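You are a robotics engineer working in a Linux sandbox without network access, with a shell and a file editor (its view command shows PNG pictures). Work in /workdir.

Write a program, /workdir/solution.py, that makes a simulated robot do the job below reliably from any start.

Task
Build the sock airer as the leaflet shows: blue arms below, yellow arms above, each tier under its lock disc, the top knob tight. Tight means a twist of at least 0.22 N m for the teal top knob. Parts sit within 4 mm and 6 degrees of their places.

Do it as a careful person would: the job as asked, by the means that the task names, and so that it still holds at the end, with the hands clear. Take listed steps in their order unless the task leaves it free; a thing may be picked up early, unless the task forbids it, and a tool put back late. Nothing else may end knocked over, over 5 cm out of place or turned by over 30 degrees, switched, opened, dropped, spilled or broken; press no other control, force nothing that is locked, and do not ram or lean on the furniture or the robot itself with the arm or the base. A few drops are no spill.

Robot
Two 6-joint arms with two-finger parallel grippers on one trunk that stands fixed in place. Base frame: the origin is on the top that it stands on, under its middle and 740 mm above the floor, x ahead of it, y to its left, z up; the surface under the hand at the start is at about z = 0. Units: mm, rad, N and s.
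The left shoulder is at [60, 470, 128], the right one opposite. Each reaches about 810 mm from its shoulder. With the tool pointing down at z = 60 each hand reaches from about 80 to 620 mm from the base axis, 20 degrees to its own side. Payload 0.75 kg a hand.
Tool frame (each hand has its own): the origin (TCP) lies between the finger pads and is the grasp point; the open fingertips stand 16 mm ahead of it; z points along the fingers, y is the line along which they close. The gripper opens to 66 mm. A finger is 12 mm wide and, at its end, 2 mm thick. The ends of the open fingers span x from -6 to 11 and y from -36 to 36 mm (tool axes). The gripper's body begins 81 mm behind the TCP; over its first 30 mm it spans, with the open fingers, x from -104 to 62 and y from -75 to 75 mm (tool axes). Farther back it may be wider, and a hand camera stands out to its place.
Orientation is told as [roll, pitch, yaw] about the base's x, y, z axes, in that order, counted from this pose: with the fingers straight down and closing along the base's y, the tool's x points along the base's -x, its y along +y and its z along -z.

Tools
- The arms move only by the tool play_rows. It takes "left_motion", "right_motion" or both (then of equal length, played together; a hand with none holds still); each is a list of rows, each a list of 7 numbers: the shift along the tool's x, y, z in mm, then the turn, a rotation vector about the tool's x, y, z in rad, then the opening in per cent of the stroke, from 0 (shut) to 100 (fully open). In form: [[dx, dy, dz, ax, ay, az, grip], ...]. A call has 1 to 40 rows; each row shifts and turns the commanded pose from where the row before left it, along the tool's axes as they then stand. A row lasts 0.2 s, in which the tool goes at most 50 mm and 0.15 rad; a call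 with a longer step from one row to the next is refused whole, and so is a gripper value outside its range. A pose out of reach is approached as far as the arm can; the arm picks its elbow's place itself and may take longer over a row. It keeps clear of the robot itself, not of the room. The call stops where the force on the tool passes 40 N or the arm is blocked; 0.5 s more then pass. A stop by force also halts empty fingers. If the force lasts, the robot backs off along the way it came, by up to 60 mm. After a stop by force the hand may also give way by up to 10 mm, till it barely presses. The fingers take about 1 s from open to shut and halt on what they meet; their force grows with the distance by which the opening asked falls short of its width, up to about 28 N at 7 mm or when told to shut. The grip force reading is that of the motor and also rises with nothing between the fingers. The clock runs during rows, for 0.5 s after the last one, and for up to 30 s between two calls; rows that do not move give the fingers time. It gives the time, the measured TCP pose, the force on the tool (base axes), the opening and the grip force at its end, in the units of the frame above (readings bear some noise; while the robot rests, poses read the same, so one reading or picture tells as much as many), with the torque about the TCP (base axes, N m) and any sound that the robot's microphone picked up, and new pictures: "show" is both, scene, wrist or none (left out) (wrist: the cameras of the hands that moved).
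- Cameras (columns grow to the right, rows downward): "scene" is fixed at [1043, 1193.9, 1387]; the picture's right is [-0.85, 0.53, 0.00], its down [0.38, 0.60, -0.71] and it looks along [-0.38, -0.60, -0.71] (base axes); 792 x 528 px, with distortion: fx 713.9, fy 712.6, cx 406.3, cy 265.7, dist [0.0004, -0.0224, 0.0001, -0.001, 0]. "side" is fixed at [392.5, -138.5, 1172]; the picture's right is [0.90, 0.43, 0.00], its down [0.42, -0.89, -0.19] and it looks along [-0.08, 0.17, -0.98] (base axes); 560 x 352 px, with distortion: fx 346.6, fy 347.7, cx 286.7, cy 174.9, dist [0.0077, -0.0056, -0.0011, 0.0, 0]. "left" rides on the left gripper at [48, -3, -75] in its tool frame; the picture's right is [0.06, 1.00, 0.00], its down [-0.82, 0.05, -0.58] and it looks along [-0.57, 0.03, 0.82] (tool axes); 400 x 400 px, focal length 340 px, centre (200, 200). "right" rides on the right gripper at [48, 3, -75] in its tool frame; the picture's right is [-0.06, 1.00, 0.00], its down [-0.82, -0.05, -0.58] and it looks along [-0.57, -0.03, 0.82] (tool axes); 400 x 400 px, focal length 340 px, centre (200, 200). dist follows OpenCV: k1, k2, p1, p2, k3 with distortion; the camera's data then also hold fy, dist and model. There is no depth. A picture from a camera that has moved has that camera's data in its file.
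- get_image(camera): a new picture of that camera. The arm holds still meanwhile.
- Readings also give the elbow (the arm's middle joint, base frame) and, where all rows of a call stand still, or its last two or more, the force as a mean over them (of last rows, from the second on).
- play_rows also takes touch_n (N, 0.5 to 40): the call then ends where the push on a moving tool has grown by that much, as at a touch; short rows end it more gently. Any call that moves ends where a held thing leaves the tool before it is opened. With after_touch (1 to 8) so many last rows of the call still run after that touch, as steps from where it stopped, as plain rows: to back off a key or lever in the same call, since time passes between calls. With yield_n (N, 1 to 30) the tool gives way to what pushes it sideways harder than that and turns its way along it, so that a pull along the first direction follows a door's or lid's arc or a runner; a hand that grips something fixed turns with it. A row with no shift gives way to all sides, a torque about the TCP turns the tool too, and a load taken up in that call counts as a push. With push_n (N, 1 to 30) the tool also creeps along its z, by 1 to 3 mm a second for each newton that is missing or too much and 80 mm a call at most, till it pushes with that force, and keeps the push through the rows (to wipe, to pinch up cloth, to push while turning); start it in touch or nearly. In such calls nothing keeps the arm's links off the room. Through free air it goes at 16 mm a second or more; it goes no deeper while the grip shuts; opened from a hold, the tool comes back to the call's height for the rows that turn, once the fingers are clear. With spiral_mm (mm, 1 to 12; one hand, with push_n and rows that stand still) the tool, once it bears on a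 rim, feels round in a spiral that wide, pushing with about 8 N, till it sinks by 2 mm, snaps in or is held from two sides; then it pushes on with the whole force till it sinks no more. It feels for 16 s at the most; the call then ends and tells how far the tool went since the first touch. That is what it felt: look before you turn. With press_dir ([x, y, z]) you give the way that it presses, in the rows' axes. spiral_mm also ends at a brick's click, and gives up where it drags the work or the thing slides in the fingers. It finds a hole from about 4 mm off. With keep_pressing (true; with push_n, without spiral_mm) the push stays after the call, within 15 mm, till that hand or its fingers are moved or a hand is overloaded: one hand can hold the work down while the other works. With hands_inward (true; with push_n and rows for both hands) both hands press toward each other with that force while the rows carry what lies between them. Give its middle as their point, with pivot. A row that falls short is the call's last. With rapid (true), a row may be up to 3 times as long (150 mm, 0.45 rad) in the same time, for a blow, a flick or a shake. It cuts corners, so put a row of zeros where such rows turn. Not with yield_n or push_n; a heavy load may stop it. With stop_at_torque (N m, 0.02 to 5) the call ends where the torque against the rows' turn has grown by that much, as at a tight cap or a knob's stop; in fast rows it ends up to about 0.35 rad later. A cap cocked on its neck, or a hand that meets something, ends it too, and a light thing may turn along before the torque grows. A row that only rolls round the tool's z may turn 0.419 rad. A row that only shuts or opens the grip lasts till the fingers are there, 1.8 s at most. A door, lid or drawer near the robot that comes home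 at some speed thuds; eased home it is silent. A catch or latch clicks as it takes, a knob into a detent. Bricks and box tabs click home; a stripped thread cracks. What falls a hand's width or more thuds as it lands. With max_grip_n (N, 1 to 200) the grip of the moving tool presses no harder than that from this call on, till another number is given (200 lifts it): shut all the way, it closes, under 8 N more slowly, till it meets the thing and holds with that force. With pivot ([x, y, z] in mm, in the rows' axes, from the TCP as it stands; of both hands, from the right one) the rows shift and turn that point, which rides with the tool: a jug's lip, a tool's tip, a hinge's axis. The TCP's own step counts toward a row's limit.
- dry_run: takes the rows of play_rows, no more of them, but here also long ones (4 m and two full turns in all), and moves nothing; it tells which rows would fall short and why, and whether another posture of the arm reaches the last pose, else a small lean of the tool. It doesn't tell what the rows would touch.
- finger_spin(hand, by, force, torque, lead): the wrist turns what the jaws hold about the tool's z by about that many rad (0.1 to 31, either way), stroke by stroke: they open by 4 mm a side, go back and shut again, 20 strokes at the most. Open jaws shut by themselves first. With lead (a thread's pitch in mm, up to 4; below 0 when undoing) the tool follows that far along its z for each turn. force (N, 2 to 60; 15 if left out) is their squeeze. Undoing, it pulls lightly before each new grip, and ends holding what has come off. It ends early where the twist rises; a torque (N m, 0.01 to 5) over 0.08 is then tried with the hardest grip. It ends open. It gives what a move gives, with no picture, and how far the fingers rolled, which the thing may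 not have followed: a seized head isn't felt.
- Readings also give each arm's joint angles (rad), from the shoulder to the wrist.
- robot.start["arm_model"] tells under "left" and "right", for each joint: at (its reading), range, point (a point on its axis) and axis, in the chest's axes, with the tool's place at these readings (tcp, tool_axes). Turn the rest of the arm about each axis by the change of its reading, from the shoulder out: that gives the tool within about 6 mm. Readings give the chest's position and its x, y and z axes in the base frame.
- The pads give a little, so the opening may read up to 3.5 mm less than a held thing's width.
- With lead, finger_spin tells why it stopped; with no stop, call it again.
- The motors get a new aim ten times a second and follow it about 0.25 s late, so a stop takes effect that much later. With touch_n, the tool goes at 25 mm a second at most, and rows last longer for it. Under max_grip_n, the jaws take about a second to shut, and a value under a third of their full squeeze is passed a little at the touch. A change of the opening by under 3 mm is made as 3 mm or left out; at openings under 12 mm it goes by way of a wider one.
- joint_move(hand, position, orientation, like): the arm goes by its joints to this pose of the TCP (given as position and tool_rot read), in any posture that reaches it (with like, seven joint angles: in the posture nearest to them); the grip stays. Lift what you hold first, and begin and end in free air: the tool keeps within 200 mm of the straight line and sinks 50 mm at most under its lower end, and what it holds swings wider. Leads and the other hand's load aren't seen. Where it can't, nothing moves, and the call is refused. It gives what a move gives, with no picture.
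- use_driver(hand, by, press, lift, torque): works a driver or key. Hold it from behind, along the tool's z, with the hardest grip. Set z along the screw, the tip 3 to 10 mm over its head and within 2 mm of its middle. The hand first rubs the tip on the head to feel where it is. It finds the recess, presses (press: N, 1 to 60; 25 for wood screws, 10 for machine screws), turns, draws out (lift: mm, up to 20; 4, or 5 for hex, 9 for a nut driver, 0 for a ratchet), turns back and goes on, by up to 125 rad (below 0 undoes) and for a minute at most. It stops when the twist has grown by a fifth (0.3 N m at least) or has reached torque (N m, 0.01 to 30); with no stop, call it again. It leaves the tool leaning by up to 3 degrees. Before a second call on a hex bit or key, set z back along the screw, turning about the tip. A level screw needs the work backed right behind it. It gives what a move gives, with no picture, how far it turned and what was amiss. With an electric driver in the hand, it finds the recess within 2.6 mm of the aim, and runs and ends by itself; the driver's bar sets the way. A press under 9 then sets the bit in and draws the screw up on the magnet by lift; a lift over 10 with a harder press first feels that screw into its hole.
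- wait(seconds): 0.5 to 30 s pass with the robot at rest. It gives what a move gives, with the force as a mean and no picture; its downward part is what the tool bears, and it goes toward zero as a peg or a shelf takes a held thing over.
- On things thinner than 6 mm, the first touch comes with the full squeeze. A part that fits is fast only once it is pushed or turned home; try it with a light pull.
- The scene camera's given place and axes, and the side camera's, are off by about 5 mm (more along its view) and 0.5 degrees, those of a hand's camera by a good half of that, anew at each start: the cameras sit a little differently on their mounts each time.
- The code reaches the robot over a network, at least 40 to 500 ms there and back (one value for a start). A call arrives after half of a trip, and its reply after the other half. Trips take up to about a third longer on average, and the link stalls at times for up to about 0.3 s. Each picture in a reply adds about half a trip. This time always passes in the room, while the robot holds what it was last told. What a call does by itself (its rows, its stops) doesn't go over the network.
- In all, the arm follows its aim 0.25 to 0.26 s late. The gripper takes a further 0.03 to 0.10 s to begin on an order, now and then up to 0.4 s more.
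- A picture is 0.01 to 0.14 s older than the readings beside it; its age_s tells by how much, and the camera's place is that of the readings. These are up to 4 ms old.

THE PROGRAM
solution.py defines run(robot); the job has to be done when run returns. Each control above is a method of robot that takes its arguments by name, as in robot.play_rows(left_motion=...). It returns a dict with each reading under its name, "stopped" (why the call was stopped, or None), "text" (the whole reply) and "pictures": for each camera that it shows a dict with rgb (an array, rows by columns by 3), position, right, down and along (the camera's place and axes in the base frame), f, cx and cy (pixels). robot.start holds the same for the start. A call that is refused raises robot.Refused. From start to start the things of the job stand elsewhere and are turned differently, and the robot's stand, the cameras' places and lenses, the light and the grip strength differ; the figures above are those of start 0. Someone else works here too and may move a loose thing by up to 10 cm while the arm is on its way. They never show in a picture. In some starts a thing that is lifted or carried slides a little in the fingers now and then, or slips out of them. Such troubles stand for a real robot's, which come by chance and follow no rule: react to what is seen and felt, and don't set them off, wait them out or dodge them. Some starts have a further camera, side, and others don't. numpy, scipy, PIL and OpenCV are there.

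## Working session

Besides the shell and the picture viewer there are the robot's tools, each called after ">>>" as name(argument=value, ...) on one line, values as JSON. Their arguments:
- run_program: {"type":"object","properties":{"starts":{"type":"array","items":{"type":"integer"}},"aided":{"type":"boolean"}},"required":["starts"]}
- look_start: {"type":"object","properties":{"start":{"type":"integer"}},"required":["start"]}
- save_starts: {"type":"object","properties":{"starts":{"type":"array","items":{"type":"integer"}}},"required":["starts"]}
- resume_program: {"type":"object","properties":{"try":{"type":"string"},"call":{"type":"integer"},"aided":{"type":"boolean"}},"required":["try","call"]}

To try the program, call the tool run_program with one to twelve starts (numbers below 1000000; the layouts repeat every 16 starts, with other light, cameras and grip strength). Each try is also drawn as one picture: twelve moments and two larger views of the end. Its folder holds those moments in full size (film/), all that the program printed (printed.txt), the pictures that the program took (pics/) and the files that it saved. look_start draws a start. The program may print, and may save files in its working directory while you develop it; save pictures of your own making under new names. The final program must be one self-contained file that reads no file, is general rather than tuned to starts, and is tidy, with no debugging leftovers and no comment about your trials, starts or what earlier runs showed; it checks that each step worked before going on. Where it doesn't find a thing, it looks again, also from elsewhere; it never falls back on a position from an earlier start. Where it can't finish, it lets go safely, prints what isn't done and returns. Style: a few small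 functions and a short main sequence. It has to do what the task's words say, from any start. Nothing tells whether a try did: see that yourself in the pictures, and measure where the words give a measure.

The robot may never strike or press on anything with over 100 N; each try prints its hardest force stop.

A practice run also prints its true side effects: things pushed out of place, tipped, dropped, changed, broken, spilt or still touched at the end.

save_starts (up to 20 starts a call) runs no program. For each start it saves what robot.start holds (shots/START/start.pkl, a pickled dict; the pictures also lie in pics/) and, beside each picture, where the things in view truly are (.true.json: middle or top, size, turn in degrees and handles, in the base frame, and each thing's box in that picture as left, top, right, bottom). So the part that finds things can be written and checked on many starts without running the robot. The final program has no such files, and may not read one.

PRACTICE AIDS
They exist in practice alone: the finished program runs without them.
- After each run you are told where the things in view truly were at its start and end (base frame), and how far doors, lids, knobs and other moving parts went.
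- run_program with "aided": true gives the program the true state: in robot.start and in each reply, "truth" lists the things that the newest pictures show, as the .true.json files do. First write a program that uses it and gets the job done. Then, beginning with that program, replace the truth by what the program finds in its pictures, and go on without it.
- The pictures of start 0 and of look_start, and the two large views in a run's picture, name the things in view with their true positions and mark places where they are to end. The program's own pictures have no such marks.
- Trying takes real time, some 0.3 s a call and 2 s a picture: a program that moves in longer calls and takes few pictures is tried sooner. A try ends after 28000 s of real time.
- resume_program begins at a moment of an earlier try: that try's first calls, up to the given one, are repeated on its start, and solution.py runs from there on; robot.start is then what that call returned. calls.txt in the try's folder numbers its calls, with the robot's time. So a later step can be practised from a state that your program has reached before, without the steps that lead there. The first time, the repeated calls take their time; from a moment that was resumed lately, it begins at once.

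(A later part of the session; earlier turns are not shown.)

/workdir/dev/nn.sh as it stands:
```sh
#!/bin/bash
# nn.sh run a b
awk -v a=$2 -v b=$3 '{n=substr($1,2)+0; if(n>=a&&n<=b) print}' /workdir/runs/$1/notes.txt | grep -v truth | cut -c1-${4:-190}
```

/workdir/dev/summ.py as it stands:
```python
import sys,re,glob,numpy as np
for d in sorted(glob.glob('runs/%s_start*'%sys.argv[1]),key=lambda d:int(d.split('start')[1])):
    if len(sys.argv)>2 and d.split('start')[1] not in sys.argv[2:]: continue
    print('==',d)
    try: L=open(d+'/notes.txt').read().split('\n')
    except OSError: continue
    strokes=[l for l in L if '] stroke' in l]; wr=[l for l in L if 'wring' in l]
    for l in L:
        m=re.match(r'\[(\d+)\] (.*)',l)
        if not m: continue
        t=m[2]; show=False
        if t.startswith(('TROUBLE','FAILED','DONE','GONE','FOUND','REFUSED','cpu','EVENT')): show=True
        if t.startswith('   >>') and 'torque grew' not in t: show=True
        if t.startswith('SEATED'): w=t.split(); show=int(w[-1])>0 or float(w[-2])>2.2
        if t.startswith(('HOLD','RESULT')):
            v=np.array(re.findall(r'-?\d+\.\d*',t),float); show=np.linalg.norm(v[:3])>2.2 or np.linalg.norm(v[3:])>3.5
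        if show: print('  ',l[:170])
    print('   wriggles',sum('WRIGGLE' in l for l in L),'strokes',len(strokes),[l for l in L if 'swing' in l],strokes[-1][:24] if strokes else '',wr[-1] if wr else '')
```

>>> run_program(starts=[16,18,19,22,23,24,25,27,28,29,30,31], aided=true)

```text
start 16: the program ran to its end; ended at 1838 s after 936 calls; force stops 0; side effects: none; picture: runs/026_start16/film.png
truly, at the start (base frame, mm): airer foot middle [220.0, 150.0, 31.0], turned 90.0 degrees; teal drip dish middle [47.0, -190.0, 15.0], turned -97.0 degrees; long airer pole middle [8.0, 246.0, 111.0], turned 113.0 degrees; white hub middle [310.0, -6.0, 12.0], turned 55.0 degrees; long blue arm middle [417.0, -188.0, 33.0], turned 84.0 degrees; long blue arm middle [373.0, -183.0, 33.0], turned 84.0 degrees; long blue arm middle [329.0, -178.0, 33.0], turned 84.0 degrees; long blue arm middle [285.0, -173.0, 33.0], turned 84.0 degrees; long blue arm middle [242.0, -169.0, 33.0], turned 84.0 degrees; long blue arm middle [198.0, -164.0, 33.0], turned 84.0 degrees; grey lock disc middle [147.0, 331.0, 5.0], turned -111.0 degrees; short airer pole middle [-20.0, 311.0, 88.0], turned 113.0 degrees; white hub middle [455.0, 133.0, 12.0], turned -144.0 degrees; short yellow arm middle [431.0, 412.0, 33.0], turned 88.0 degrees; short yellow arm middle [387.0, 413.0, 33.0], turned 88.0 degrees; short yellow arm middle [343.0, 415.0, 33.0], turned 88.0 degrees
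truly, at the end (base frame, mm): airer foot middle [173.0, 51.0, 31.0], turned 90.0 degrees; teal drip dish middle [173.0, 51.0, 37.0], turned 130.0 degrees; long airer pole middle [174.0, 51.0, 129.0], turned 149.0 degrees; white hub middle [173.0, 51.0, 161.0], turned 29.0 degrees; long blue arm middle [171.0, -33.0, 156.0], turned -91.0 degrees; long blue arm middle [99.0, 11.0, 156.0], turned -151.0 degrees; long blue arm middle [246.0, 7.0, 156.0], turned -31.0 degrees; long blue arm middle [101.0, 95.0, 156.0], turned 149.0 degrees; long blue arm middle [248.0, 92.0, 156.0], turned 29.0 degrees; long blue arm middle [175.0, 136.0, 156.0], turned 89.0 degrees; grey lock disc middle [174.0, 51.0, 190.0], turned 56.0 degrees; short airer pole middle [173.0, 51.0, 267.0], turned -150.0 degrees; white hub middle [174.0, 51.0, 292.0], turned -152.0 degrees; short yellow arm middle [176.0, 113.0, 289.0], turned 87.0 degrees; short yellow arm middle [122.0, 85.0, 289.0], turned 147.0 degrees; short yellow arm middle [228.0, 80.0, 289.0], turned 28.0 degrees
Trouble: the hub has slipped out
Trouble: the blue arm has slipped out

start 18: the program ran to its end; ended at 2212 s after 1170 calls; force stops 0; side effects: none; picture: runs/026_start18/film.png
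truly, at the start (base frame, mm): airer foot middle [176.0, 24.0, 31.0], turned 177.0 degrees; teal drip dish middle [81.0, -254.0, 15.0], turned 86.0 degrees; long airer pole middle [79.0, 231.0, 111.0], turned 106.0 degrees; white hub middle [452.0, -123.0, 12.0], turned -20.0 degrees; long blue arm middle [467.0, -346.0, 33.0], turned 82.0 degrees; long blue arm middle [424.0, -340.0, 33.0], turned 82.0 degrees; long blue arm middle [380.0, -335.0, 33.0], turned 82.0 degrees; long blue arm middle [337.0, -329.0, 33.0], turned 82.0 degrees; long blue arm middle [293.0, -323.0, 33.0], turned 82.0 degrees; long blue arm middle [249.0, -317.0, 33.0], turned 82.0 degrees; grey lock disc middle [264.0, -171.0, 5.0], turned 141.0 degrees; short airer pole middle [59.0, 298.0, 88.0], turned 106.0 degrees; white hub middle [490.0, 13.0, 12.0], turned 8.0 degrees; short yellow arm middle [437.0, 361.0, 33.0], turned 117.0 degrees; short yellow arm middle [398.0, 341.0, 33.0], turned 117.0 degrees; short yellow arm middle [358.0, 321.0, 33.0], turned 117.0 degrees
truly, at the end (base frame, mm): airer foot middle [177.0, 53.0, 31.0], turned 157.0 degrees; teal drip dish middle [177.0, 53.0, 37.0], turned -147.0 degrees; long airer pole middle [177.0, 53.0, 129.0], turned 37.0 degrees; white hub middle [177.0, 53.0, 292.0], turned 33.0 degrees; long blue arm middle [184.0, -32.0, 156.0], turned -85.0 degrees; long blue arm middle [107.0, 4.0, 156.0], turned -145.0 degrees; long blue arm middle [253.0, 17.0, 156.0], turned -25.0 degrees; long blue arm middle [100.0, 88.0, 156.0], turned 155.0 degrees; long blue arm middle [246.0, 101.0, 156.0], turned 35.0 degrees; long blue arm middle [169.0, 137.0, 156.0], turned 95.0 degrees; grey lock disc middle [177.0, 53.0, 191.0],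 turned 96.0 degrees; short airer pole middle [177.0, 53.0, 267.0], turned 157.0 degrees; white hub middle [176.0, 53.0, 161.0], turned -85.0 degrees; short yellow arm middle [173.0, 114.0, 289.0], turned 93.0 degrees; short yellow arm middle [180.0, -9.0, 290.0], turned -87.0 degrees; short yellow arm middle [125.0, 19.0, 289.0], turned -147.0 degrees
Trouble: cannot see the foot well
Trouble: the blue arm has slipped out
Trouble: lost hold of the short pole
Trouble: the hub has slipped out

start 19: the program ran to its end; ended at 2278 s after 1066 calls; force stops 0; side effects: none; picture: runs/026_start19/film.png
truly, at the start (base frame, mm): airer foot middle [222.0, 1.0, 31.0], turned 180.0 degrees; teal drip dish middle [-1.0, -184.0, 15.0], turned 82.0 degrees; long airer pole middle [-16.0, 110.0, 111.0], turned 75.0 degrees; white hub middle [375.0, -45.0, 12.0], turned 153.0 degrees; long blue arm middle [380.0, -209.0, 33.0], turned 112.0 degrees; long blue arm middle [339.0, -225.0, 33.0], turned 112.0 degrees; long blue arm middle [299.0, -242.0, 33.0], turned 112.0 degrees; long blue arm middle [258.0, -258.0, 33.0], turned 112.0 degrees; long blue arm middle [217.0, -274.0, 33.0], turned 112.0 degrees; long blue arm middle [176.0, -291.0, 33.0], turned 112.0 degrees; grey lock disc middle [365.0, 53.0, 5.0], turned 77.0 degrees; short airer pole middle [2.0, 178.0, 88.0], turned 75.0 degrees; white hub middle [378.0, 150.0, 12.0], turned 62.0 degrees; short yellow arm middle [318.0, 358.0, 33.0], turned 107.0 degrees; short yellow arm middle [276.0, 345.0, 33.0], turned 107.0 degrees; short yellow arm middle [233.0, 333.0, 33.0], turned 107.0 degrees
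truly, at the end (base frame, mm): airer foot middle [179.0, 24.0, 31.0], turned 160.0 degrees; teal drip dish middle [180.0, 23.0, 37.0], turned -89.0 degrees; long airer pole middle [179.0, 24.0, 129.0], turned -22.0 degrees; white hub middle [179.0, 24.0, 161.0], turned 96.0 degrees; long blue arm middle [110.0, -26.0, 156.0], turned -144.0 degrees; long blue arm middle [101.0, 58.0, 156.0], turned 156.0 degrees; long blue arm middle [169.0, 108.0, 156.0], turned 96.0 degrees; long blue arm middle [247.0, 74.0, 156.0], turned 36.0 degrees; long blue arm middle [256.0, -10.0, 156.0], turned -24.0 degrees; long blue arm middle [188.0, -60.0, 156.0], turned -84.0 degrees; grey lock disc middle [179.0, 23.0, 321.0], turned -1.0 degrees; short airer pole middle [179.0, 24.0, 267.0], turned 160.0 degrees; white hub middle [179.0, 24.0, 292.0], turned 103.0 degrees; short yellow arm middle [194.0, -37.0, 289.0], turned -76.0 degrees; short yellow arm middle [134.0, -19.0, 289.0], turned -136.0 degrees; short yellow arm middle [224.0, 67.0, 290.0], turned 44.0 degrees
Trouble: the lock disc is not where it was
Trouble: the blue arm has slipped out
Trouble: the blue arm has slipped out
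Trouble: lost hold of the blue arm
Trouble: lost hold of the yellow arm

start 22: the program ran to its end; ended at 2895 s after 1143 calls; force stops 0; side effects: none; picture: runs/026_start22/film.png
truly, at the start (base frame, mm): airer foot middle [247.0, 58.0, 31.0], turned -81.0 degrees; teal drip dish middle [-19.0, -225.0, 15.0], turned 113.0 degrees; long airer pole middle [14.0, 248.0, 111.0], turned 114.0 degrees; white hub middle [339.0, -107.0, 12.0], turned 152.0 degrees; long blue arm middle [374.0, -287.0, 33.0], turned 80.0 degrees; long blue arm middle [331.0, -280.0, 33.0], turned 80.0 degrees; long blue arm middle [287.0, -272.0, 33.0], turned 80.0 degrees; long blue arm middle [244.0, -265.0, 33.0], turned 80.0 degrees; long blue arm middle [201.0, -257.0, 33.0], turned 80.0 degrees; long blue arm middle [157.0, -250.0, 33.0], turned 80.0 degrees; grey lock disc middle [414.0, 10.0, 5.0], turned -53.0 degrees; short airer pole middle [-14.0, 312.0, 88.0], turned 114.0 degrees; white hub middle [160.0, 247.0, 12.0], turned -88.0 degrees; short yellow arm middle [403.0, 366.0, 33.0], turned 96.0 degrees; short yellow arm middle [359.0, 362.0, 33.0], turned 96.0 degrees; short yellow arm middle [315.0, 357.0, 33.0], turned 96.0 degrees
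truly, at the end (base frame, mm): airer foot middle [182.0, 27.0, 31.0], turned -90.0 degrees; teal drip dish middle [182.0, 27.0, 37.0], turned -53.0 degrees; long airer pole middle [182.0, 27.0, 129.0], turned 149.0 degrees; white hub middle [182.0, 27.0, 161.0], turned 89.0 degrees; long blue arm middle [181.0, -58.0, 156.0], turned -91.0 degrees; long blue arm middle [108.0, -14.0, 156.0], turned -151.0 degrees; long blue arm middle [255.0, -17.0, 156.0], turned -31.0 degrees; long blue arm middle [110.0, 70.0, 156.0], turned 149.0 degrees; long blue arm middle [256.0, 68.0, 156.0], turned 29.0 degrees; long blue arm middle [184.0, 112.0, 156.0], turned 89.0 degrees; grey lock disc middle [183.0, 27.0, 190.0], turned 149.0 degrees; short airer pole middle [182.0, 27.0, 267.0], turned -151.0 degrees; white hub middle [182.0, 27.0, 292.0], turned 151.0 degrees; short yellow arm middle [128.0, 57.0, 289.0], turned 151.0 degrees; short yellow arm middle [235.0, 59.0, 289.0], turned 31.0 degrees; short yellow arm middle [129.0, -5.0, 289.0], turned -149.0 degrees
Trouble: the yellow arm does not go in
Trouble: the fingers missed the yellow arm
Trouble: cannot find the yellow arm
Trouble: cannot find the yellow arm

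start 23: the program ran to its end; ended at 5613 s after 1773 calls; force stops 0; side effects: none; picture: runs/026_start23/film.png
truly, at the start (base frame, mm): airer foot middle [220.0, 50.0, 31.0], turned 90.0 degrees; teal drip dish middle [49.0, -245.0, 15.0], turned 94.0 degrees; long airer pole middle [107.0, 235.0, 111.0], turned 100.0 degrees; white hub middle [436.0, -52.0, 12.0], turned -97.0 degrees; long blue arm middle [439.0, -248.0, 33.0], turned 88.0 degrees; long blue arm middle [395.0, -247.0, 33.0], turned 88.0 degrees; long blue arm middle [351.0, -245.0, 33.0], turned 88.0 degrees; long blue arm middle [307.0, -244.0, 33.0], turned 88.0 degrees; long blue arm middle [263.0, -242.0, 33.0], turned 88.0 degrees; long blue arm middle [219.0, -241.0, 33.0], turned 88.0 degrees; grey lock disc middle [388.0, 81.0, 5.0], turned -57.0 degrees; short airer pole middle [95.0, 304.0, 88.0], turned 100.0 degrees; white hub middle [354.0, -100.0, 12.0], turned 174.0 degrees; short yellow arm middle [410.0, 329.0, 33.0], turned 66.0 degrees; short yellow arm middle [370.0, 346.0, 33.0], turned 66.0 degrees; short yellow arm middle [329.0, 364.0, 33.0], turned 66.0 degrees
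truly, at the end (base frame, mm): airer foot middle [197.0, 48.0, 31.0], turned 90.0 degrees; teal drip dish middle [197.0, 49.0, 37.0], turned -56.0 degrees; long airer pole middle [197.0, 48.0, 129.0], turned 151.0 degrees; white hub middle [439.0, -53.0, 12.0], turned -97.0 degrees; long blue arm middle [439.0, -248.0, 33.0], turned 88.0 degrees; long blue arm middle [395.0, -247.0, 33.0], turned 88.0 degrees; long blue arm middle [351.0, -245.0, 33.0], turned 88.0 degrees; long blue arm middle [307.0, -244.0, 33.0], turned 88.0 degrees; long blue arm middle [263.0, -242.0, 33.0], turned 88.0 degrees; long blue arm middle [219.0, -241.0, 33.0], turned 88.0 degrees; grey lock disc middle [7.0, 251.0, 5.0], turned 77.0 degrees; short airer pole middle [95.0, 305.0, 88.0], turned 100.0 degrees; white hub middle [407.0, -27.0, 29.0], turned 58.0 degrees; short yellow arm middle [410.0, 329.0, 33.0], turned 66.0 degrees; short yellow arm middle [370.0, 346.0, 33.0], turned 66.0 degrees; short yellow arm middle [329.0, 364.0, 33.0], turned 66.0 degrees
Trouble: the hub has slipped out
Trouble: the hub has slipped out
Trouble: cannot find the hub
Trouble: cannot find the hub
Trouble: cannot find the hub
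Trouble: cannot find the hub
Trouble: cannot find the hub
gave up on the hub

start 24: the program ran to its end; ended at 1759 s after 805 calls; force stops 0; side effects: none; picture: runs/026_start24/film.png
truly, at the start (base frame, mm): airer foot middle [197.0, 31.0, 31.0], turned 87.0 degrees; teal drip dish middle [26.0, -220.0, 15.0], turned 94.0 degrees; long airer pole middle [13.0, 143.0, 111.0], turned 89.0 degrees; white hub middle [411.0, -113.0, 12.0], turned -56.0 degrees; long blue arm middle [406.0, -269.0, 33.0], turned 88.0 degrees; long blue arm middle [362.0, -267.0, 33.0], turned 88.0 degrees; long blue arm middle [318.0, -266.0, 33.0], turned 88.0 degrees; long blue arm middle [274.0, -264.0, 33.0], turned 88.0 degrees; long blue arm middle [230.0, -262.0, 33.0], turned 88.0 degrees; long blue arm middle [186.0, -261.0, 33.0], turned 88.0 degrees; grey lock disc middle [408.0, -7.0, 5.0], turned -43.0 degrees; short airer pole middle [14.0, 213.0, 88.0], turned 89.0 degrees; white hub middle [400.0, 112.0, 12.0], turned 144.0 degrees; short yellow arm middle [405.0, 320.0, 33.0], turned 87.0 degrees; short yellow arm middle [361.0, 322.0, 33.0], turned 87.0 degrees; short yellow arm middle [317.0, 324.0, 33.0], turned 87.0 degrees
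truly, at the end (base frame, mm): airer foot middle [197.0, 31.0, 31.0], turned 87.0 degrees; teal drip dish middle [197.0, 31.0, 37.0], turned -73.0 degrees; long airer pole middle [197.0, 31.0, 129.0], turned 143.0 degrees; white hub middle [197.0, 31.0, 292.0], turned -93.0 degrees; long blue arm middle [187.0, -53.0, 156.0], turned -98.0 degrees; long blue arm middle [119.0, -1.0, 156.0], turned -158.0 degrees; long blue arm middle [265.0, -21.0, 156.0], turned -38.0 degrees; long blue arm middle [131.0, 83.0, 156.0], turned 142.0 degrees; long blue arm middle [276.0, 63.0, 156.0], turned 22.0 degrees; long blue arm middle [209.0, 115.0, 156.0], turned 82.0 degrees; grey lock disc middle [198.0, 32.0, 321.0], turned -154.0 degrees; short airer pole middle [197.0, 31.0, 267.0], turned 24.0 degrees; white hub middle [198.0, 31.0, 161.0], turned -158.0 degrees; short yellow arm middle [142.0, 3.0, 289.0], turned -153.0 degrees; short yellow arm middle [253.0, 59.0, 289.0], turned 27.0 degrees; short yellow arm middle [249.0, -3.0, 289.0], turned -33.0 degrees

start 25: the program ran to its end; ended at 2135 s after 877 calls; force stops 0; side effects: none; picture: runs/026_start25/film.png
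truly, at the start (base frame, mm): airer foot middle [185.0, 2.0, 31.0], turned 96.0 degrees; teal drip dish middle [19.0, -232.0, 15.0], turned -5.0 degrees; long airer pole middle [-82.0, 112.0, 111.0], turned 79.0 degrees; white hub middle [276.0, -175.0, 12.0], turned 141.0 degrees; long blue arm middle [395.0, -323.0, 33.0], turned 93.0 degrees; long blue arm middle [351.0, -325.0, 33.0], turned 93.0 degrees; long blue arm middle [307.0, -327.0, 33.0], turned 93.0 degrees; long blue arm middle [263.0, -329.0, 33.0], turned 93.0 degrees; long blue arm middle [219.0, -331.0, 33.0], turned 93.0 degrees; long blue arm middle [175.0, -333.0, 33.0], turned 93.0 degrees; grey lock disc middle [340.0, 35.0, 5.0], turned 0.0 degrees; short airer pole middle [-69.0, 181.0, 88.0], turned 79.0 degrees; white hub middle [360.0, -55.0, 12.0], turned 1.0 degrees; short yellow arm middle [347.0, 299.0, 33.0], turned 92.0 degrees; short yellow arm middle [303.0, 297.0, 33.0], turned 92.0 degrees; short yellow arm middle [259.0, 296.0, 33.0], turned 92.0 degrees
truly, at the end (base frame, mm): airer foot middle [185.0, 2.0, 31.0], turned 96.0 degrees; teal drip dish middle [186.0, 2.0, 37.0], turned -161.0 degrees; long airer pole middle [185.0, 2.0, 129.0], turned 33.0 degrees; white hub middle [185.0, 2.0, 292.0], turned -29.0 degrees; long blue arm middle [113.0, -43.0, 156.0], turned -148.0 degrees; long blue arm middle [260.0, -38.0, 156.0], turned -28.0 degrees; long blue arm middle [110.0, 42.0, 156.0], turned 152.0 degrees; long blue arm middle [256.0, 47.0, 156.0], turned 32.0 degrees; long blue arm middle [182.0, 86.0, 156.0], turned 92.0 degrees; long blue arm middle [188.0, -83.0, 156.0], turned -88.0 degrees; grey lock disc middle [185.0, 2.0, 191.0], turned -5.0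 degrees; short airer pole middle [185.0, 2.0, 267.0], turned 153.0 degrees; white hub middle [185.0, 2.0, 161.0], turned 92.0 degrees; short yellow arm middle [131.0, -29.0, 290.0], turned -149.0 degrees; short yellow arm middle [185.0, -60.0, 289.0], turned -90.0 degrees; short yellow arm middle [238.0, 34.0, 290.0], turned 31.0 degrees
Trouble: the hub is not where it was

start 27: the program ran to its end; ended at 4032 s after 1188 calls; force stops 0; side effects: none; picture: runs/026_start27/film.png
truly, at the start (base frame, mm): airer foot middle [229.0, 24.0, 31.0], turned 93.0 degrees; teal drip dish middle [46.0, -206.0, 15.0], turned 82.0 degrees; long airer pole middle [40.0, 185.0, 111.0], turned 74.0 degrees; white hub middle [411.0, 187.0, 12.0], turned 111.0 degrees; long blue arm middle [423.0, -241.0, 33.0], turned 102.0 degrees; long blue arm middle [380.0, -250.0, 33.0], turned 102.0 degrees; long blue arm middle [337.0, -259.0, 33.0], turned 102.0 degrees; long blue arm middle [294.0, -268.0, 33.0], turned 102.0 degrees; long blue arm middle [250.0, -277.0, 33.0], turned 102.0 degrees; long blue arm middle [207.0, -286.0, 33.0], turned 102.0 degrees; grey lock disc middle [401.0, -54.0, 5.0], turned -146.0 degrees; short airer pole middle [60.0, 252.0, 88.0], turned 74.0 degrees; white hub middle [419.0, 50.0, 12.0], turned 85.0 degrees; short yellow arm middle [404.0, 310.0, 33.0], turned 92.0 degrees; short yellow arm middle [360.0, 308.0, 33.0], turned 92.0 degrees; short yellow arm middle [316.0, 307.0, 33.0], turned 92.0 degrees
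truly, at the end (base frame, mm): airer foot middle [163.0, 39.0, 31.0], turned 88.0 degrees; teal drip dish middle [158.0, 35.0, 47.0], turned -45.0 degrees; long airer pole middle [40.0, 185.0, 111.0], turned 74.0 degrees; white hub middle [411.0, 187.0, 12.0], turned 111.0 degrees; long blue arm middle [423.0, -241.0, 33.0], turned 102.0 degrees; long blue arm middle [380.0, -250.0, 33.0], turned 102.0 degrees; long blue arm middle [337.0, -259.0, 33.0], turned 102.0 degrees; long blue arm middle [294.0, -268.0, 33.0], turned 102.0 degrees; long blue arm middle [250.0, -277.0, 33.0], turned 102.0 degrees; long blue arm middle [207.0, -286.0, 33.0], turned 102.0 degrees; grey lock disc middle [401.0, -54.0, 5.0], turned -146.0 degrees; short airer pole middle [60.0, 252.0, 88.0], turned 74.0 degrees; white hub middle [419.0, 50.0, 12.0], turned 85.0 degrees; short yellow arm middle [404.0, 310.0, 33.0], turned 92.0 degrees; short yellow arm middle [360.0, 308.0, 33.0], turned 92.0 degrees; short yellow arm middle [316.0, 307.0, 33.0], turned 92.0 degrees
Trouble: cannot see the foot
Trouble: cannot see the foot
Trouble: cannot see the foot
Trouble: cannot see the foot
Trouble: cannot find the dish
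Trouble: cannot find the dish
Trouble: cannot find the dish
gave up on the dish

start 28: the program ran to its end; ended at 2361 s after 1047 calls; force stops 0; side effects: none; picture: runs/026_start28/film.png
truly, at the start (base frame, mm): airer foot middle [198.0, -8.0, 31.0], turned 77.0 degrees; teal drip dish middle [23.0, -256.0, 15.0], turned 92.0 degrees; long airer pole middle [106.0, 208.0, 111.0], turned 112.0 degrees; white hub middle [353.0, -86.0, 12.0], turned -86.0 degrees; long blue arm middle [427.0, -307.0, 33.0], turned 86.0 degrees; long blue arm middle [383.0, -304.0, 33.0], turned 86.0 degrees; long blue arm middle [339.0, -301.0, 33.0], turned 86.0 degrees; long blue arm middle [295.0, -298.0, 33.0], turned 86.0 degrees; long blue arm middle [251.0, -295.0, 33.0], turned 86.0 degrees; long blue arm middle [208.0, -292.0, 33.0], turned 86.0 degrees; grey lock disc middle [282.0, 149.0, 5.0], turned -92.0 degrees; short airer pole middle [80.0, 272.0, 88.0], turned 112.0 degrees; white hub middle [401.0, 102.0, 12.0], turned -145.0 degrees; short yellow arm middle [417.0, 259.0, 33.0], turned 86.0 degrees; short yellow arm middle [373.0, 262.0, 33.0], turned 86.0 degrees; short yellow arm middle [329.0, 265.0, 33.0], turned 86.0 degrees
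truly, at the end (base frame, mm): airer foot middle [181.0, 49.0, 31.0], turned 89.0 degrees; teal drip dish middle [181.0, 49.0, 37.0], turned -74.0 degrees; long airer pole middle [181.0, 49.0, 129.0], turned 28.0 degrees; white hub middle [181.0, 50.0, 161.0], turned -35.0 degrees; long blue arm middle [174.0, -35.0, 156.0], turned -95.0 degrees; long blue arm middle [105.0, 14.0, 156.0], turned -155.0 degrees; long blue arm middle [112.0, 98.0, 156.0], turned 145.0 degrees; long blue arm middle [258.0, 85.0, 156.0], turned 25.0 degrees; long blue arm middle [189.0, 134.0, 156.0], turned 85.0 degrees; long blue arm middle [251.0, 1.0, 156.0], turned -35.0 degrees; grey lock disc middle [181.0, 50.0, 190.0], turned 87.0 degrees; short airer pole middle [182.0, 50.0, 267.0], turned 148.0 degrees; white hub middle [182.0, 50.0, 292.0], turned -155.0 degrees; short yellow arm middle [126.0, 23.0, 289.0], turned -154.0 degrees; short yellow arm middle [233.0, 14.0, 290.0], turned -35.0 degrees; short yellow arm middle [187.0, 111.0, 289.0], turned 85.0 degrees
Trouble: lost hold of the hub
Trouble: lost hold of the lock disc
Trouble: the fingers missed the lock disc
Trouble: the yellow arm has slipped out

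start 29: the program ran to its end; ended at 1927 s after 856 calls; force stops 0; side effects: none; picture: runs/026_start29/film.png
truly, at the start (base frame, mm): airer foot middle [216.0, 84.0, 31.0], turned 89.0 degrees; teal drip dish middle [56.0, -196.0, 15.0], turned 94.0 degrees; long airer pole middle [3.0, 232.0, 111.0], turned 103.0 degrees; white hub middle [334.0, -153.0, 12.0], turned -94.0 degrees; long blue arm middle [445.0, -285.0, 33.0], turned 92.0 degrees; long blue arm middle [401.0, -287.0, 33.0], turned 92.0 degrees; long blue arm middle [357.0, -288.0, 33.0], turned 92.0 degrees; long blue arm middle [313.0, -290.0, 33.0], turned 92.0 degrees; long blue arm middle [269.0, -291.0, 33.0], turned 92.0 degrees; long blue arm middle [225.0, -293.0, 33.0], turned 92.0 degrees; grey lock disc middle [229.0, -67.0, 5.0], turned 9.0 degrees; short airer pole middle [-13.0, 301.0, 88.0], turned 103.0 degrees; white hub middle [387.0, -13.0, 12.0], turned 58.0 degrees; short yellow arm middle [388.0, 234.0, 33.0], turned 86.0 degrees; short yellow arm middle [344.0, 237.0, 33.0], turned 86.0 degrees; short yellow arm middle [300.0, 240.0, 33.0], turned 86.0 degrees
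truly, at the end (base frame, mm): airer foot middle [169.0, 21.0, 31.0], turned 91.0 degrees; teal drip dish middle [170.0, 20.0, 37.0], turned -40.0 degrees; long airer pole middle [169.0, 21.0, 129.0], turned 28.0 degrees; white hub middle [169.0, 21.0, 292.0], turned 86.0 degrees; long blue arm middle [166.0, -64.0, 156.0], turned -92.0 degrees; long blue arm middle [94.0, -19.0, 156.0], turned -152.0 degrees; long blue arm middle [241.0, -24.0, 156.0], turned -32.0 degrees; long blue arm middle [97.0, 66.0, 156.0], turned 148.0 degrees; long blue arm middle [244.0, 60.0, 156.0], turned 28.0 degrees; long blue arm middle [172.0, 106.0, 156.0], turned 88.0 degrees; grey lock disc middle [170.0, 21.0, 191.0], turned 97.0 degrees; short airer pole middle [169.0, 21.0, 267.0], turned 148.0 degrees; white hub middle [169.0, 21.0, 161.0], turned 88.0 degrees; short yellow arm middle [114.0, -6.0, 289.0], turned -154.0 degrees; short yellow arm middle [221.0, -13.0, 289.0], turned -34.0 degrees; short yellow arm middle [165.0, -41.0, 289.0], turned -94.0 degrees

start 30: the program ran to its end; ended at 2126 s after 946 calls; force stops 0; side effects: none; picture: runs/026_start30/film.png
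truly, at the start (base frame, mm): airer foot middle [220.0, -50.0, 31.0], turned 90.0 degrees; teal drip dish middle [34.0, -264.0, 15.0], turned -90.0 degrees; long airer pole middle [41.0, 182.0, 111.0], turned 113.0 degrees; white hub middle [367.0, -127.0, 12.0], turned 178.0 degrees; long blue arm middle [435.0, -268.0, 33.0], turned 102.0 degrees; long blue arm middle [392.0, -277.0, 33.0], turned 102.0 degrees; long blue arm middle [349.0, -286.0, 33.0], turned 102.0 degrees; long blue arm middle [306.0, -294.0, 33.0], turned 102.0 degrees; long blue arm middle [263.0, -303.0, 33.0], turned 102.0 degrees; long blue arm middle [220.0, -312.0, 33.0], turned 102.0 degrees; grey lock disc middle [241.0, 100.0, 5.0], turned -126.0 degrees; short airer pole middle [13.0, 246.0, 88.0], turned 113.0 degrees; white hub middle [453.0, 6.0, 12.0], turned -159.0 degrees; short yellow arm middle [348.0, 198.0, 33.0], turned 59.0 degrees; short yellow arm middle [310.0, 221.0, 33.0], turned 59.0 degrees; short yellow arm middle [272.0, 243.0, 33.0], turned 59.0 degrees
truly, at the end (base frame, mm): airer foot middle [176.0, -13.0, 31.0], turned 91.0 degrees; teal drip dish middle [176.0, -14.0, 37.0], turned 125.0 degrees; long airer pole middle [176.0, -13.0, 129.0], turned 29.0 degrees; white hub middle [176.0, -13.0, 161.0], turned -152.0 degrees; long blue arm middle [174.0, -98.0, 156.0], turned -92.0 degrees; long blue arm middle [101.0, -53.0, 156.0], turned -152.0 degrees; long blue arm middle [248.0, -58.0, 156.0], turned -32.0 degrees; long blue arm middle [104.0, 32.0, 156.0], turned 148.0 degrees; long blue arm middle [251.0, 27.0, 156.0], turned 28.0 degrees; long blue arm middle [179.0, 72.0, 156.0], turned 88.0 degrees; grey lock disc middle [176.0, -12.0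, 190.0], turned 140.0 degrees; short airer pole middle [176.0, -13.0, 267.0], turned 27.0 degrees; white hub middle [176.0, -13.0, 292.0], turned 144.0 degrees; short yellow arm middle [233.0, 12.0, 289.0], turned 24.0 degrees; short yellow arm middle [226.0, -50.0, 289.0], turned -36.0 degrees; short yellow arm middle [126.0, 24.0, 289.0], turned 144.0 degrees
Trouble: the blue arm does not go in
Trouble: the yellow arm does not go in

start 31: the program crashed; ended at 907 s after 261 calls; force stops 0; side effects: none; picture: runs/026_start31/film.png
truly, at the start (base frame, mm): airer foot middle [184.0, 75.0, 31.0], turned 93.0 degrees; teal drip dish middle [62.0, -250.0, 15.0], turned 86.0 degrees; long airer pole middle [-2.0, 226.0, 111.0], turned 97.0 degrees; white hub middle [309.0, -110.0, 12.0], turned -90.0 degrees; long blue arm middle [453.0, -289.0, 33.0], turned 90.0 degrees; long blue arm middle [409.0, -290.0, 33.0], turned 90.0 degrees; long blue arm middle [365.0, -290.0, 33.0], turned 90.0 degrees; long blue arm middle [321.0, -290.0, 33.0], turned 90.0 degrees; long blue arm middle [277.0, -290.0, 33.0], turned 90.0 degrees; long blue arm middle [233.0, -291.0, 33.0], turned 90.0 degrees; grey lock disc middle [409.0, 196.0, 5.0], turned -140.0 degrees; short airer pole middle [-10.0, 295.0, 88.0], turned 97.0 degrees; white hub middle [356.0, 82.0, 12.0], turned -85.0 degrees; short yellow arm middle [453.0, 358.0, 33.0], turned 87.0 degrees; short yellow arm middle [409.0, 360.0, 33.0], turned 87.0 degrees; short yellow arm middle [365.0, 362.0, 33.0], turned 87.0 degrees
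truly, at the end (base frame, mm): airer foot middle [184.0, 75.0, 31.0], turned 93.0 degrees; teal drip dish middle [62.0, -250.0, 15.0], turned 86.0 degrees; long airer pole middle [-2.0, 226.0, 111.0], turned 97.0 degrees; white hub middle [309.0, -110.0, 12.0], turned -90.0 degrees; long blue arm middle [453.0, -289.0, 33.0], turned 90.0 degrees; long blue arm middle [409.0, -290.0, 33.0], turned 90.0 degrees; long blue arm middle [365.0, -290.0, 33.0], turned 90.0 degrees; long blue arm middle [321.0, -290.0, 33.0], turned 90.0 degrees; long blue arm middle [277.0, -290.0, 33.0], turned 90.0 degrees; long blue arm middle [233.0, -291.0, 33.0], turned 90.0 degrees; grey lock disc middle [409.0, 196.0, 5.0], turned -140.0 degrees; short airer pole middle [-10.0, 295.0, 88.0], turned 97.0 degrees; white hub middle [356.0, 82.0, 12.0], turned -85.0 degrees; short yellow arm middle [453.0, 358.0, 33.0], turned 87.0 degrees; short yellow arm middle [409.0, 360.0, 33.0], turned 87.0 degrees; short yellow arm middle [365.0, 362.0, 33.0], turned 87.0 degrees
Traceback (most recent call last):
  File "solution.py", line 1790, in run
    survey(hands,kit); done=-1; checkpoint((hands,kit,done))
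    ~~~~~~^^^^^^^^^^^
  File "solution.py", line 1520, in survey
    search(hands, sum(kit.values(), []))
    ~~~~~~^^^^^^^^^^^^^^^^^^^^^^^^^^^^^^
  File "solution.py", line 960, in search
    for view in itertools.chain(follow_up(hands, parts, leads, visited, 4), *laps):
                ~~~~~~~~~~~~~~~^^^^^^^^^^^^^^^^^^^^^^^^^^^^^^^^^^^^^^^^^^^^^^^^^^^
  File "solution.py", line 953, in follow_up
    yield glance(hands, visited[-1] + 70 * high * Z, 330, 20 * DEG * (high or visits[k] > 0), CHANCE.uniform(0, 7) if visits[k] else None)
          ~~~~~~^^^^^^^^^^^^^^^^^^^^^^^^^^^^^^^^^^^^^^^^^^^^^^^^^^^^^^^^^^^^^^^^^^^^^^^^^^^^^^^^^^^^^^^^^^^^^^^^^^^^^^^^^^^^^^^^^^^^^^^^^^
  File "solution.py", line 925, in glance
    view = look_at(hand, point, *how)
  File "solution.py", line 816, in look_at
    travel(hand, poses[cost.argmin()])
    ~~~~~~^^^^^^^^^^^^^^^^^^^^^^^^^^^^
  File "solution.py", line 769, in travel
    park(hand.other)
    ~~~~^^^^^^^^^^^^
  File "solution.py", line 786, in park
    hand.jump(hand.pose())
    ~~~~~~~~~^^^^^^^^^^^^^
  File "solution.py", line 672, in jump
    self.read(self.robot.joint_move(hand=self.side, position=aim[:3, 3].tolist(), orientation=angles.tolist()))
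              ~~~~~~~~~~~~~~~~~~~~~^^^^^^^^^^^^^^^^^^^^^^^^^^^^^^^^^^^^^^^^^^^^^^^^^^^^^^^^^^^^^^^^^^^^^^^^^^^
  File "solution.py", line 1697, in call
    try: r = getattr(s.r, name)(**kw)
             ~~~~~~~~~~~~~~~~~~^^^^^^
Refused: it found no way there; nothing moved
```

```bash
cd /workdir && python3 dev/summ.py 026 | cut -c1-200 | grep -v "GONE\|cpu"
```

```text
== runs/026_start16
   [67]    >> ['stopped in row 8 (left hand): the held thing left the tool; the commanded pose is now the measured one']
   [67] TROUBLE the hub has slipped out
   [82] FOUND [367.81 157.02  -0.56] 0.48461981428535056
   [269]    >> ['stopped in row 5 (right hand): the held thing left the tool; the commanded pose is now the measured one']
   [269] TROUBLE the blue arm has slipped out
   [277] FOUND [ 278.6  -246.6    49.64] 0.6848095755697027
   [393] SEATED blue arm 1.2087272502670885 1
   [934] DONE
   wriggles 4 strokes 41 ['[696] swing 35.0 -40.0'] [918] stroke 2439.988731 [929]    wring -4.785847361921014 [-0.03 -0.14  0.37] [-2.8  3.8  0.3] 30.6
== runs/026_start18
   [63] TROUBLE cannot see the foot well
   [67] FOUND [225.58  60.1   -0.01] 0.0017795663923971155
   [215] SEATED long pole 0.010308078497068607 1
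   [345]    >> ['stopped in row 6 (right hand): the held thing left the tool; the commanded pose is now the measured one']
   [345] TROUBLE the blue arm has slipped out
   [354] FOUND [ 368.85 -398.77   49.53] 1.0149235201955935
   [471] TROUBLE lost hold of the short pole
   [503] HOLD short pole [-2.73  0.35 -3.58] [ 0.   -1.6  -0.33]
   [514] SEATED short pole -3.703066950355037 2
   [552]    >> ['stopped in row 7 (right hand): the held thing left the tool; the commanded pose is now the measured one']
   [552] TROUBLE the hub has slipped out
   [562] FOUND [ 466.23 -121.06    0.94] 0.14221931276995248
   [623] HOLD yellow arm [-1.88 -0.22 -1.17] [0.14 4.53 0.59]
   [640] SEATED yellow arm 1.5178339960595508 1
   [861] SEATED knob 2.635154889499404 0
   [1168] DONE
   wriggles 7 strokes 43 ['[861] swing 29.999999999999996 -50.0'] [1151] stroke 2378.65970 [1163]    wring 16.845695183364917 [-0.14 -0.42  0.34] [-1.5  0.4  2.4] 31.9
== runs/026_start19
   [96] TROUBLE the lock disc is not where it was
   [119] FOUND [116.65 214.48   0.46] 0.7200363740995408
   [382]    >> ['stopped in row 5 (right hand): the held thing left the tool; the commanded pose is now the measured one']
   [382] TROUBLE the blue arm has slipped out
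   [391] FOUND [ 357.33 -289.88   49.45] 0.5686432194417407
   [456]    >> ['stopped in row 7 (right hand): the held thing left the tool; the commanded pose is now the measured one']
   [456] TROUBLE the blue arm has slipped out
   [465] FOUND [ 396.81 -275.24   49.65] 0.5355095443751463
   [536] HOLD blue arm [-1.32 -0.39 -2.47] [ 0.07 -1.61  0.03]
   [561] TROUBLE lost hold of the blue arm
   [586] HOLD blue arm [ 1.21 -0.31 -2.45] [-0.07 -5.48 -0.21]
   [722] HOLD yellow arm [ 0.98  0.1  -0.05] [-0.    7.09  0.18]
   [733] TROUBLE lost hold of the yellow arm
   [1062]    >> ['left hand out of reach, approached as far as the arm can: row 5 (row 5: the arm is stretched; short by 6.0 mm and 0.0 rad)']
   [1063] DONE
   wriggles 12 strokes 17 ['[972] swing 80.0 -70.0'] [1050] stroke 2219.45782 [1058]    wring 58.99583527058665 [0.15 0.14 0.4 ] [-0.8 -4.4  2.1] 30.7
== runs/026_start22
   [427] HOLD hub [ 1.21 -0.19  4.31] [0.3  1.68 0.5 ]
   [485] HOLD yellow arm [ 1.37 -0.27 -2.69] [ 0.    3.52 -0.17]
   [496] SEATED yellow arm 2.668047361278127 0
   [571] TROUBLE the yellow arm does not go in
   [590] TROUBLE the fingers missed the yellow arm
   [717] TROUBLE cannot find the yellow arm
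   [838] TROUBLE cannot find the yellow arm
   [858] FOUND [319.79 308.64  23.13] 39.03096694713969
   [1141] DONE
   wriggles 12 strokes 18 ['[1032] swing 80.0 -75.0'] [1126] stroke 2304.64195 [1136]    wring 45.62477132929185 [ 0.21 -0.12  0.42] [ 0.4 -6.5 10.6] 30.7
== runs/026_start23
   [216]    >> ['heard: thud', 'stopped in row 6 (right hand): the held thing left the tool; the commanded pose is now the measured one']
   [216] TROUBLE the hub has slipped out
   [231] FOUND [321.01 -75.44   0.37] 0.2522319978336112
   [243]    >> ['heard: thud', 'stopped in row 14 (left hand): the held thing left the tool; the commanded pose is now the measured one']
   [243] TROUBLE the hub has slipped out
   [425]    >> ["left hand out of reach, approached as far as the arm can: row 17 (row 17: the arm would meet the robot's body; short by 5.0 mm and 0.052 rad)"]
   [426]    >> ["left hand out of reach, approached as far as the arm can: row 1 (row 1: the arm would meet the robot's body; short by 6.0 mm and 0.035 rad)"]
   [435]    >> ["left hand out of reach, approached as far as the arm can: row 6 (row 6: the arm would meet the robot's body; short by 5.0 mm and 0.035 rad)"]
   [469]    >> ["left hand out of reach, approached as far as the arm can: row 6 (row 6: the arm would meet the robot's body; short by 9.0 mm and 0.035 rad)"]
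   [475]    >> ["left hand out of reach, approached as far as the arm can: row 20 (row 20: the arm would meet the robot's body; short by 7.0 mm and 0.122 rad)"]
   [544] TROUBLE cannot find the hub
   [700]    >> ["left hand out of reach, approached as far as the arm can: row 10 (row 10: the arm would meet the robot's body; short by 6.0 mm and 0.052 rad)"]
   [723]    >> ["left hand out of reach, approached as far as the arm can: row 5 (row 5: the arm would meet the robot's body; short by 3.0 mm and 0.017 rad)"]
   [871] TROUBLE cannot find the hub
   [1031]    >> ["left hand out of reach, approached as far as the arm can: row 10 (row 10: the arm would meet the robot's body; short by 3.0 mm and 0.14 rad)"]
   [1033]    >> ["left hand out of reach, approached as far as the arm can: row 3 (row 3: the arm would meet the robot's body; short by 4.0 mm and 0.07 rad)"]
   [1091]    >> ["left hand out of reach, approached as far as the arm can: row 6 (row 6: the arm would meet the robot's body; short by 24.0 mm and 0.035 rad)"]
   [1093]    >> ["left hand out of reach, approached as far as the arm can: row 1 (row 1: the arm would meet the robot's body; short by 16.0 mm and 0.035 rad)"]
   [1096]    >> ["left hand out of reach, approached as far as the arm can: row 12 (row 12: the arm would meet the robot's body; short by 3.0 mm and 0.07 rad)"]
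   [1098]    >> ["left hand out of reach, approached as far as the arm can: row 1 (row 1: the arm would meet the robot's body; short by 3.0 mm and 0.052 rad)"]
   [1099]    >> ["left hand out of reach, approached as far as the arm can: row 1 (row 1: the arm would meet the robot's body; short by 15.0 mm and 0.035 rad)"]
   [1121]    >> ["left hand out of reach, approached as far as the arm can: row 6 (row 6: the arm would meet the robot's body; short by 8.0 mm and 0.052 rad)"]
   [1123]    >> ["left hand out of reach, approached as far as the arm can: row 1 (row 1: the arm would meet the robot's body; short by 11.0 mm and 0.035 rad)"]
   [1125]    >> ["left hand out of reach, approached as far as the arm can: row 1 (row 1: the arm would meet the robot's body; short by 3.0 mm and 0.035 rad)"]
   [1189] TROUBLE cannot find the hub
   [1384]    >> ["left hand out of reach, approached as far as the arm can: row 2 (row 2: the arm would meet the robot's body; short by 5.0 mm and 0.017 rad)"]
   [1390]    >> ["left hand out of reach, approached as far as the arm can: row 15 (row 15: the arm would meet the robot's body; short by 10.0 mm and 0.14 rad)"]
   [1492] TROUBLE cannot find the hub
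   [1622]    >> ["left hand out of reach, approached as far as the arm can: row 3 (row 3: the arm would meet the robot's body; short by 9.0 mm and 0.017 rad)"]
   [1624]    >> ["left hand out of reach, approached as far as the arm can: row 5 (row 5: the arm would meet the robot's body; short by 11.0 mm and 0.087 rad)"]
   [1771] TROUBLE cannot find the hub
   [1771] FAILED gave up on the hub
   wriggles 0 strokes 0 []  
== runs/026_start24
   [633] SEATED knob 2.488068281038011 0
   [803] DONE
   wriggles 0 strokes 37 ['[633] swing 45.0 -29.999999999999996'] [791] stroke 2220.599422 [798]    wring 32.97071655945262 [ 0.26 -0.03  0.43] [-0.9 -6.   2.8] 30.6
== runs/026_start25
   [346]    >> ["right hand out of reach, approached as far as the arm can: row 3 (row 3: the arm would meet the robot's body; short by 7.0 mm and 0.0 rad)"]
   [426] TROUBLE the hub is not where it was
   [538] FOUND [ 201.74 -522.29    3.11] 0.19709297003870654
   [875] DONE
   wriggles 1 strokes 20 ['[772] swing 70.0 -59.99999999999999'] [862] stroke 2244.459067 [870]    wring 58.505837312591545 [0.27 0.02 0.46] [-0.9 -5.7  4.3] 32.5
== runs/026_start27
   [134] TROUBLE cannot see the foot
   [156] HOLD dish [-0.01  0.06  2.52] [-0.04  0.74 -0.03]
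   [156] TROUBLE cannot see the foot
   [177] TROUBLE cannot see the foot
   [198] TROUBLE cannot see the foot
   [538] TROUBLE cannot find the dish
   [867] TROUBLE cannot find the dish
   [1187] TROUBLE cannot find the dish
   [1187] FAILED gave up on the dish
   wriggles 0 strokes 0 []  
== runs/026_start28
   [191] TROUBLE lost hold of the hub
   [410] HOLD lock disc [ 0.76 -0.18  0.48] [  0.09 -10.33   0.04]
   [425] TROUBLE lost hold of the lock disc
   [442] TROUBLE the fingers missed the lock disc
   [451] FOUND [-28.75 207.97   0.59] 0.35928309701880096
   [537]    >> ['stopped in row 7 (left hand): the held thing left the tool; the commanded pose is now the measured one']
   [537] TROUBLE the yellow arm has slipped out
   [561] FOUND [246.51 216.81  49.1 ] 49.379164311107616
   [1044] DONE
   wriggles 6 strokes 40 ['[786] swing 35.0 -45.0'] [1028] stroke 2398.26640 [1039]    wring 16.921179508157223 [-0.28 -0.05  0.41] [-1.7  0.3 -5.2] 30.4
== runs/026_start29
   [854] DONE
   wriggles 0 strokes 38 ['[670] swing 35.0 -40.0'] [844] stroke 2316.544369 [849]    wring -29.82806094910572 [0.02 0.   0.51] [-4.2  2.7 -0.2] 30.9
== runs/026_start30
   [168] HOLD dish [2.2  0.05 0.04] [-0.03  0.06 -0.02]
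   [182] HOLD dish [-2.81  0.07 -1.47] [ 0.35 -0.47  0.24]
   [367] TROUBLE the blue arm does not go in
   [690] TROUBLE the yellow arm does not go in
   [944] DONE
   [945]    >> ['right hand out of reach, approached as far as the arm can: row 1 (row 1: the arm is stretched; short by 7.0 mm and 0.017 rad)']
   wriggles 25 strokes 18 ['[858] swing 70.0 -70.0'] [928] stroke 2216.775055 [939]    wring 16.381406925091895 [-0.15  0.02  0.46] [1.9 2.  2.1] 31.3
== runs/026_start31
   [242]    >> ["right hand out of reach, approached as far as the arm can: row 3 (row 3: the arm would meet the robot's body; short by 5.0 mm and 0.017 rad)"]
   [257]    >> ["right hand out of reach, approached as far as the arm can: row 8 (row 8: the arm would meet the robot's body; short by 5.0 mm and 0.07 rad)"]
   [259]    >> ["right hand out of reach, approached as far as the arm can: row 1 (row 1: the arm would meet the robot's body; short by 22.0 mm and 0.035 rad)"]
   [260]    >> ["right hand out of reach, approached as far as the arm can: row 2 (row 2: the arm would meet the robot's body; short by 11.0 mm and 0.017 rad)"]
   [260] REFUSED joint_move it found no way there; nothing moved
   wriggles 0 strokes 0 []  
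```

```bash
cd /workdir && bash dev/nn.sh 026_start31 0 262 260 | grep -v "reach " | awk 'NR%1==0' | cut -c1-230 | tail -45
```

```text
[172] see left foot(0.68,77,3.1mm,0.2d) hub(0.88,142,2.9mm,0.2d) !lock disc(0.19,89,2.7mm,0.2d) !yellow arm(0.22,39,2.6mm,0.2d) !yellow arm(0.25,31,2.6mm,0.2d)
[174] see left hub(0.97,133,2.4mm,0.5d) !lock disc(0.29,79,1.9mm,0.5d) yellow arm(0.55,86,0.9mm,0.4d) yellow arm(0.99,80,0.9mm,0.4d) yellow arm(0.65,86,1.1mm,0.4d) yellow arm(0.68,78,1.4mm,0.4d) yellow arm(0.87,69,1.6mm,0.3d) yell
[176] see left foot(0.95,47,2.0mm,0.2d) yellow arm(1.00,30,1.5mm,0.1d) yellow arm(0.85,80,1.4mm,0.2d) knob(1.00,30,1.5mm,0.2d) pole holder(1.00,69,1.6mm,0.1d) yellow arm(0.90,82,1.4mm,0.2d)
[176] see left !hub(0.39,107,0.0mm,0.0d)
[178] see left foot(0.99,69,1.7mm,0.4d) hub(0.99,86,1.7mm,0.4d) !lock disc(0.36,72,1.6mm,0.4d) yellow arm(0.80,95,1.9mm,0.4d) yellow arm(0.91,79,1.9mm,0.4d) yellow arm(0.83,95,2.0mm,0.4d) yellow arm(0.81,89,2.0mm,0.4d) yellow arm(
[178] see left !hub(0.23,138,0.0mm,0.0d)
[180] see left knob(1.00,41,0.5mm,0.2d) pole holder(0.97,121,0.8mm,0.2d) yellow arm(0.86,43,0.6mm,0.2d)
[180] see left !hub(0.35,131,0.0mm,0.0d)
[183] see right foot(0.87,213,1.7mm,0.6d) !lock disc(0.45,39,3.1mm,0.4d) hub(0.93,30,2.4mm,0.5d) knob(0.46,32,1.7mm,0.4d) pole holder(0.95,77,2.1mm,0.5d) dish(0.60,20,3.5mm,0.4d) yellow arm(0.75,58,1.6mm,0.5d)
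[183] see right !hub(0.44,119,0.0mm,0.0d)
[185] see right foot(1.00,34,2.2mm,0.5d) lock disc(0.45,91,1.0mm,0.4d) hub(0.96,62,2.6mm,0.5d) blue arm(0.72,30,1.5mm,0.5d) blue arm(0.70,24,1.4mm,0.4d) blue arm(0.54,32,1.4mm,0.4d)
[187] see right !lock disc(0.39,82,2.8mm,0.4d) blue arm(0.88,91,2.0mm,0.4d) blue arm(0.90,84,2.3mm,0.4d) blue arm(0.61,65,3.0mm,0.5d) blue arm(0.65,93,2.7mm,0.5d) blue arm(0.86,83,3.3mm,0.5d) dish(0.93,81,0.7mm,0.5d) blue arm(0.68
[190] see right blue arm(0.92,24,0.8mm,0.1d) blue arm(0.76,38,0.7mm,0.1d)
[193] see right foot(0.90,85,2.0mm,0.3d) !lock disc(0.37,35,2.3mm,0.3d) blue arm(0.79,85,2.5mm,0.2d) blue arm(0.90,76,2.7mm,0.3d) blue arm(0.92,91,2.9mm,0.3d) dish(1.00,133,1.3mm,0.3d) blue arm(0.73,90,2.4mm,0.2d)
[195] see right foot(0.88,58,1.2mm,0.1d) !lock disc(0.37,57,1.4mm,0.1d) dish(1.00,155,1.2mm,0.1d)
[198] see right dish(1.00,27,1.7mm,0.1d)
[202] see left foot(0.77,160,1.0mm,0.1d) pole holder(1.00,63,0.5mm,0.1d)
[206] see right dish(1.00,27,1.5mm,0.1d)
[211] see left foot(0.51,86,1.8mm,0.2d) pole holder(1.00,63,1.2mm,0.2d)
[211] see left !hub(0.23,96,0.0mm,0.0d)
[215] see right dish(1.00,91,0.5mm,0.0d)
[215] see right !hub(0.13,139,0.0mm,0.0d)
[215] see right !hub(0.13,139,0.0mm,0.0d)
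[219] see left foot(1.00,29,1.0mm,0.3d) pole holder(0.78,106,1.2mm,0.3d)
[221] see left pole holder(0.99,77,0.4mm,0.0d)
[223] see left foot(1.00,37,1.0mm,0.1d) pole holder(0.79,81,1.0mm,0.1d)
[223] see left !hub(0.21,95,0.0mm,0.0d)
[228] see right foot(1.00,27,1.9mm,0.2d) dish(1.00,40,1.7mm,0.2d)
[228] see right !hub(0.21,150,0.0mm,0.0d)
[232] see left foot(0.60,225,2.4mm,0.2d) !lock disc(0.07,21,2.9mm,0.2d) dish(0.47,21,2.6mm,0.2d)
[236] see left pole holder(0.87,69,0.3mm,0.0d)
[239] see left foot(0.76,138,3.6mm,0.3d) pole holder(0.97,81,2.7mm,0.3d)
[239] see left !hub(0.19,148,0.0mm,0.0d)
[242]    >> ["right hand out of reach, approached as far as the arm can: row 3 (row 3: the arm would meet the robot's body; short by 5.0 mm and 0.017 rad)"]
[243] see right foot(0.99,32,2.7mm,0.3d) dish(0.98,53,2.6mm,0.3d)
[248] see left !foot(0.36,55,0.3mm,0.1d) pole holder(0.77,114,0.4mm,0.1d)
[248] see left !hub(0.20,132,0.0mm,0.0d)
[252] see right foot(1.00,37,2.0mm,0.2d) dish(1.00,72,1.2mm,0.2d)
[252] see right !hub(0.28,130,0.0mm,0.0d)
[254] see right dish(1.00,92,0.9mm,0.1d)
[257]    >> ["right hand out of reach, approached as far as the arm can: row 8 (row 8: the arm would meet the robot's body; short by 5.0 mm and 0.07 rad)"]
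[258] see right !foot(0.44,52,0.4mm,0.0d) dish(1.00,63,0.3mm,0.0d)
[259]    >> ["right hand out of reach, approached as far as the arm can: row 1 (row 1: the arm would meet the robot's body; short by 22.0 mm and 0.035 rad)"]
[260]    >> ["right hand out of reach, approached as far as the arm can: row 2 (row 2: the arm would meet the robot's body; short by 11.0 mm and 0.017 rad)"]
[260] REFUSED joint_move it found no way there; nothing moved
```

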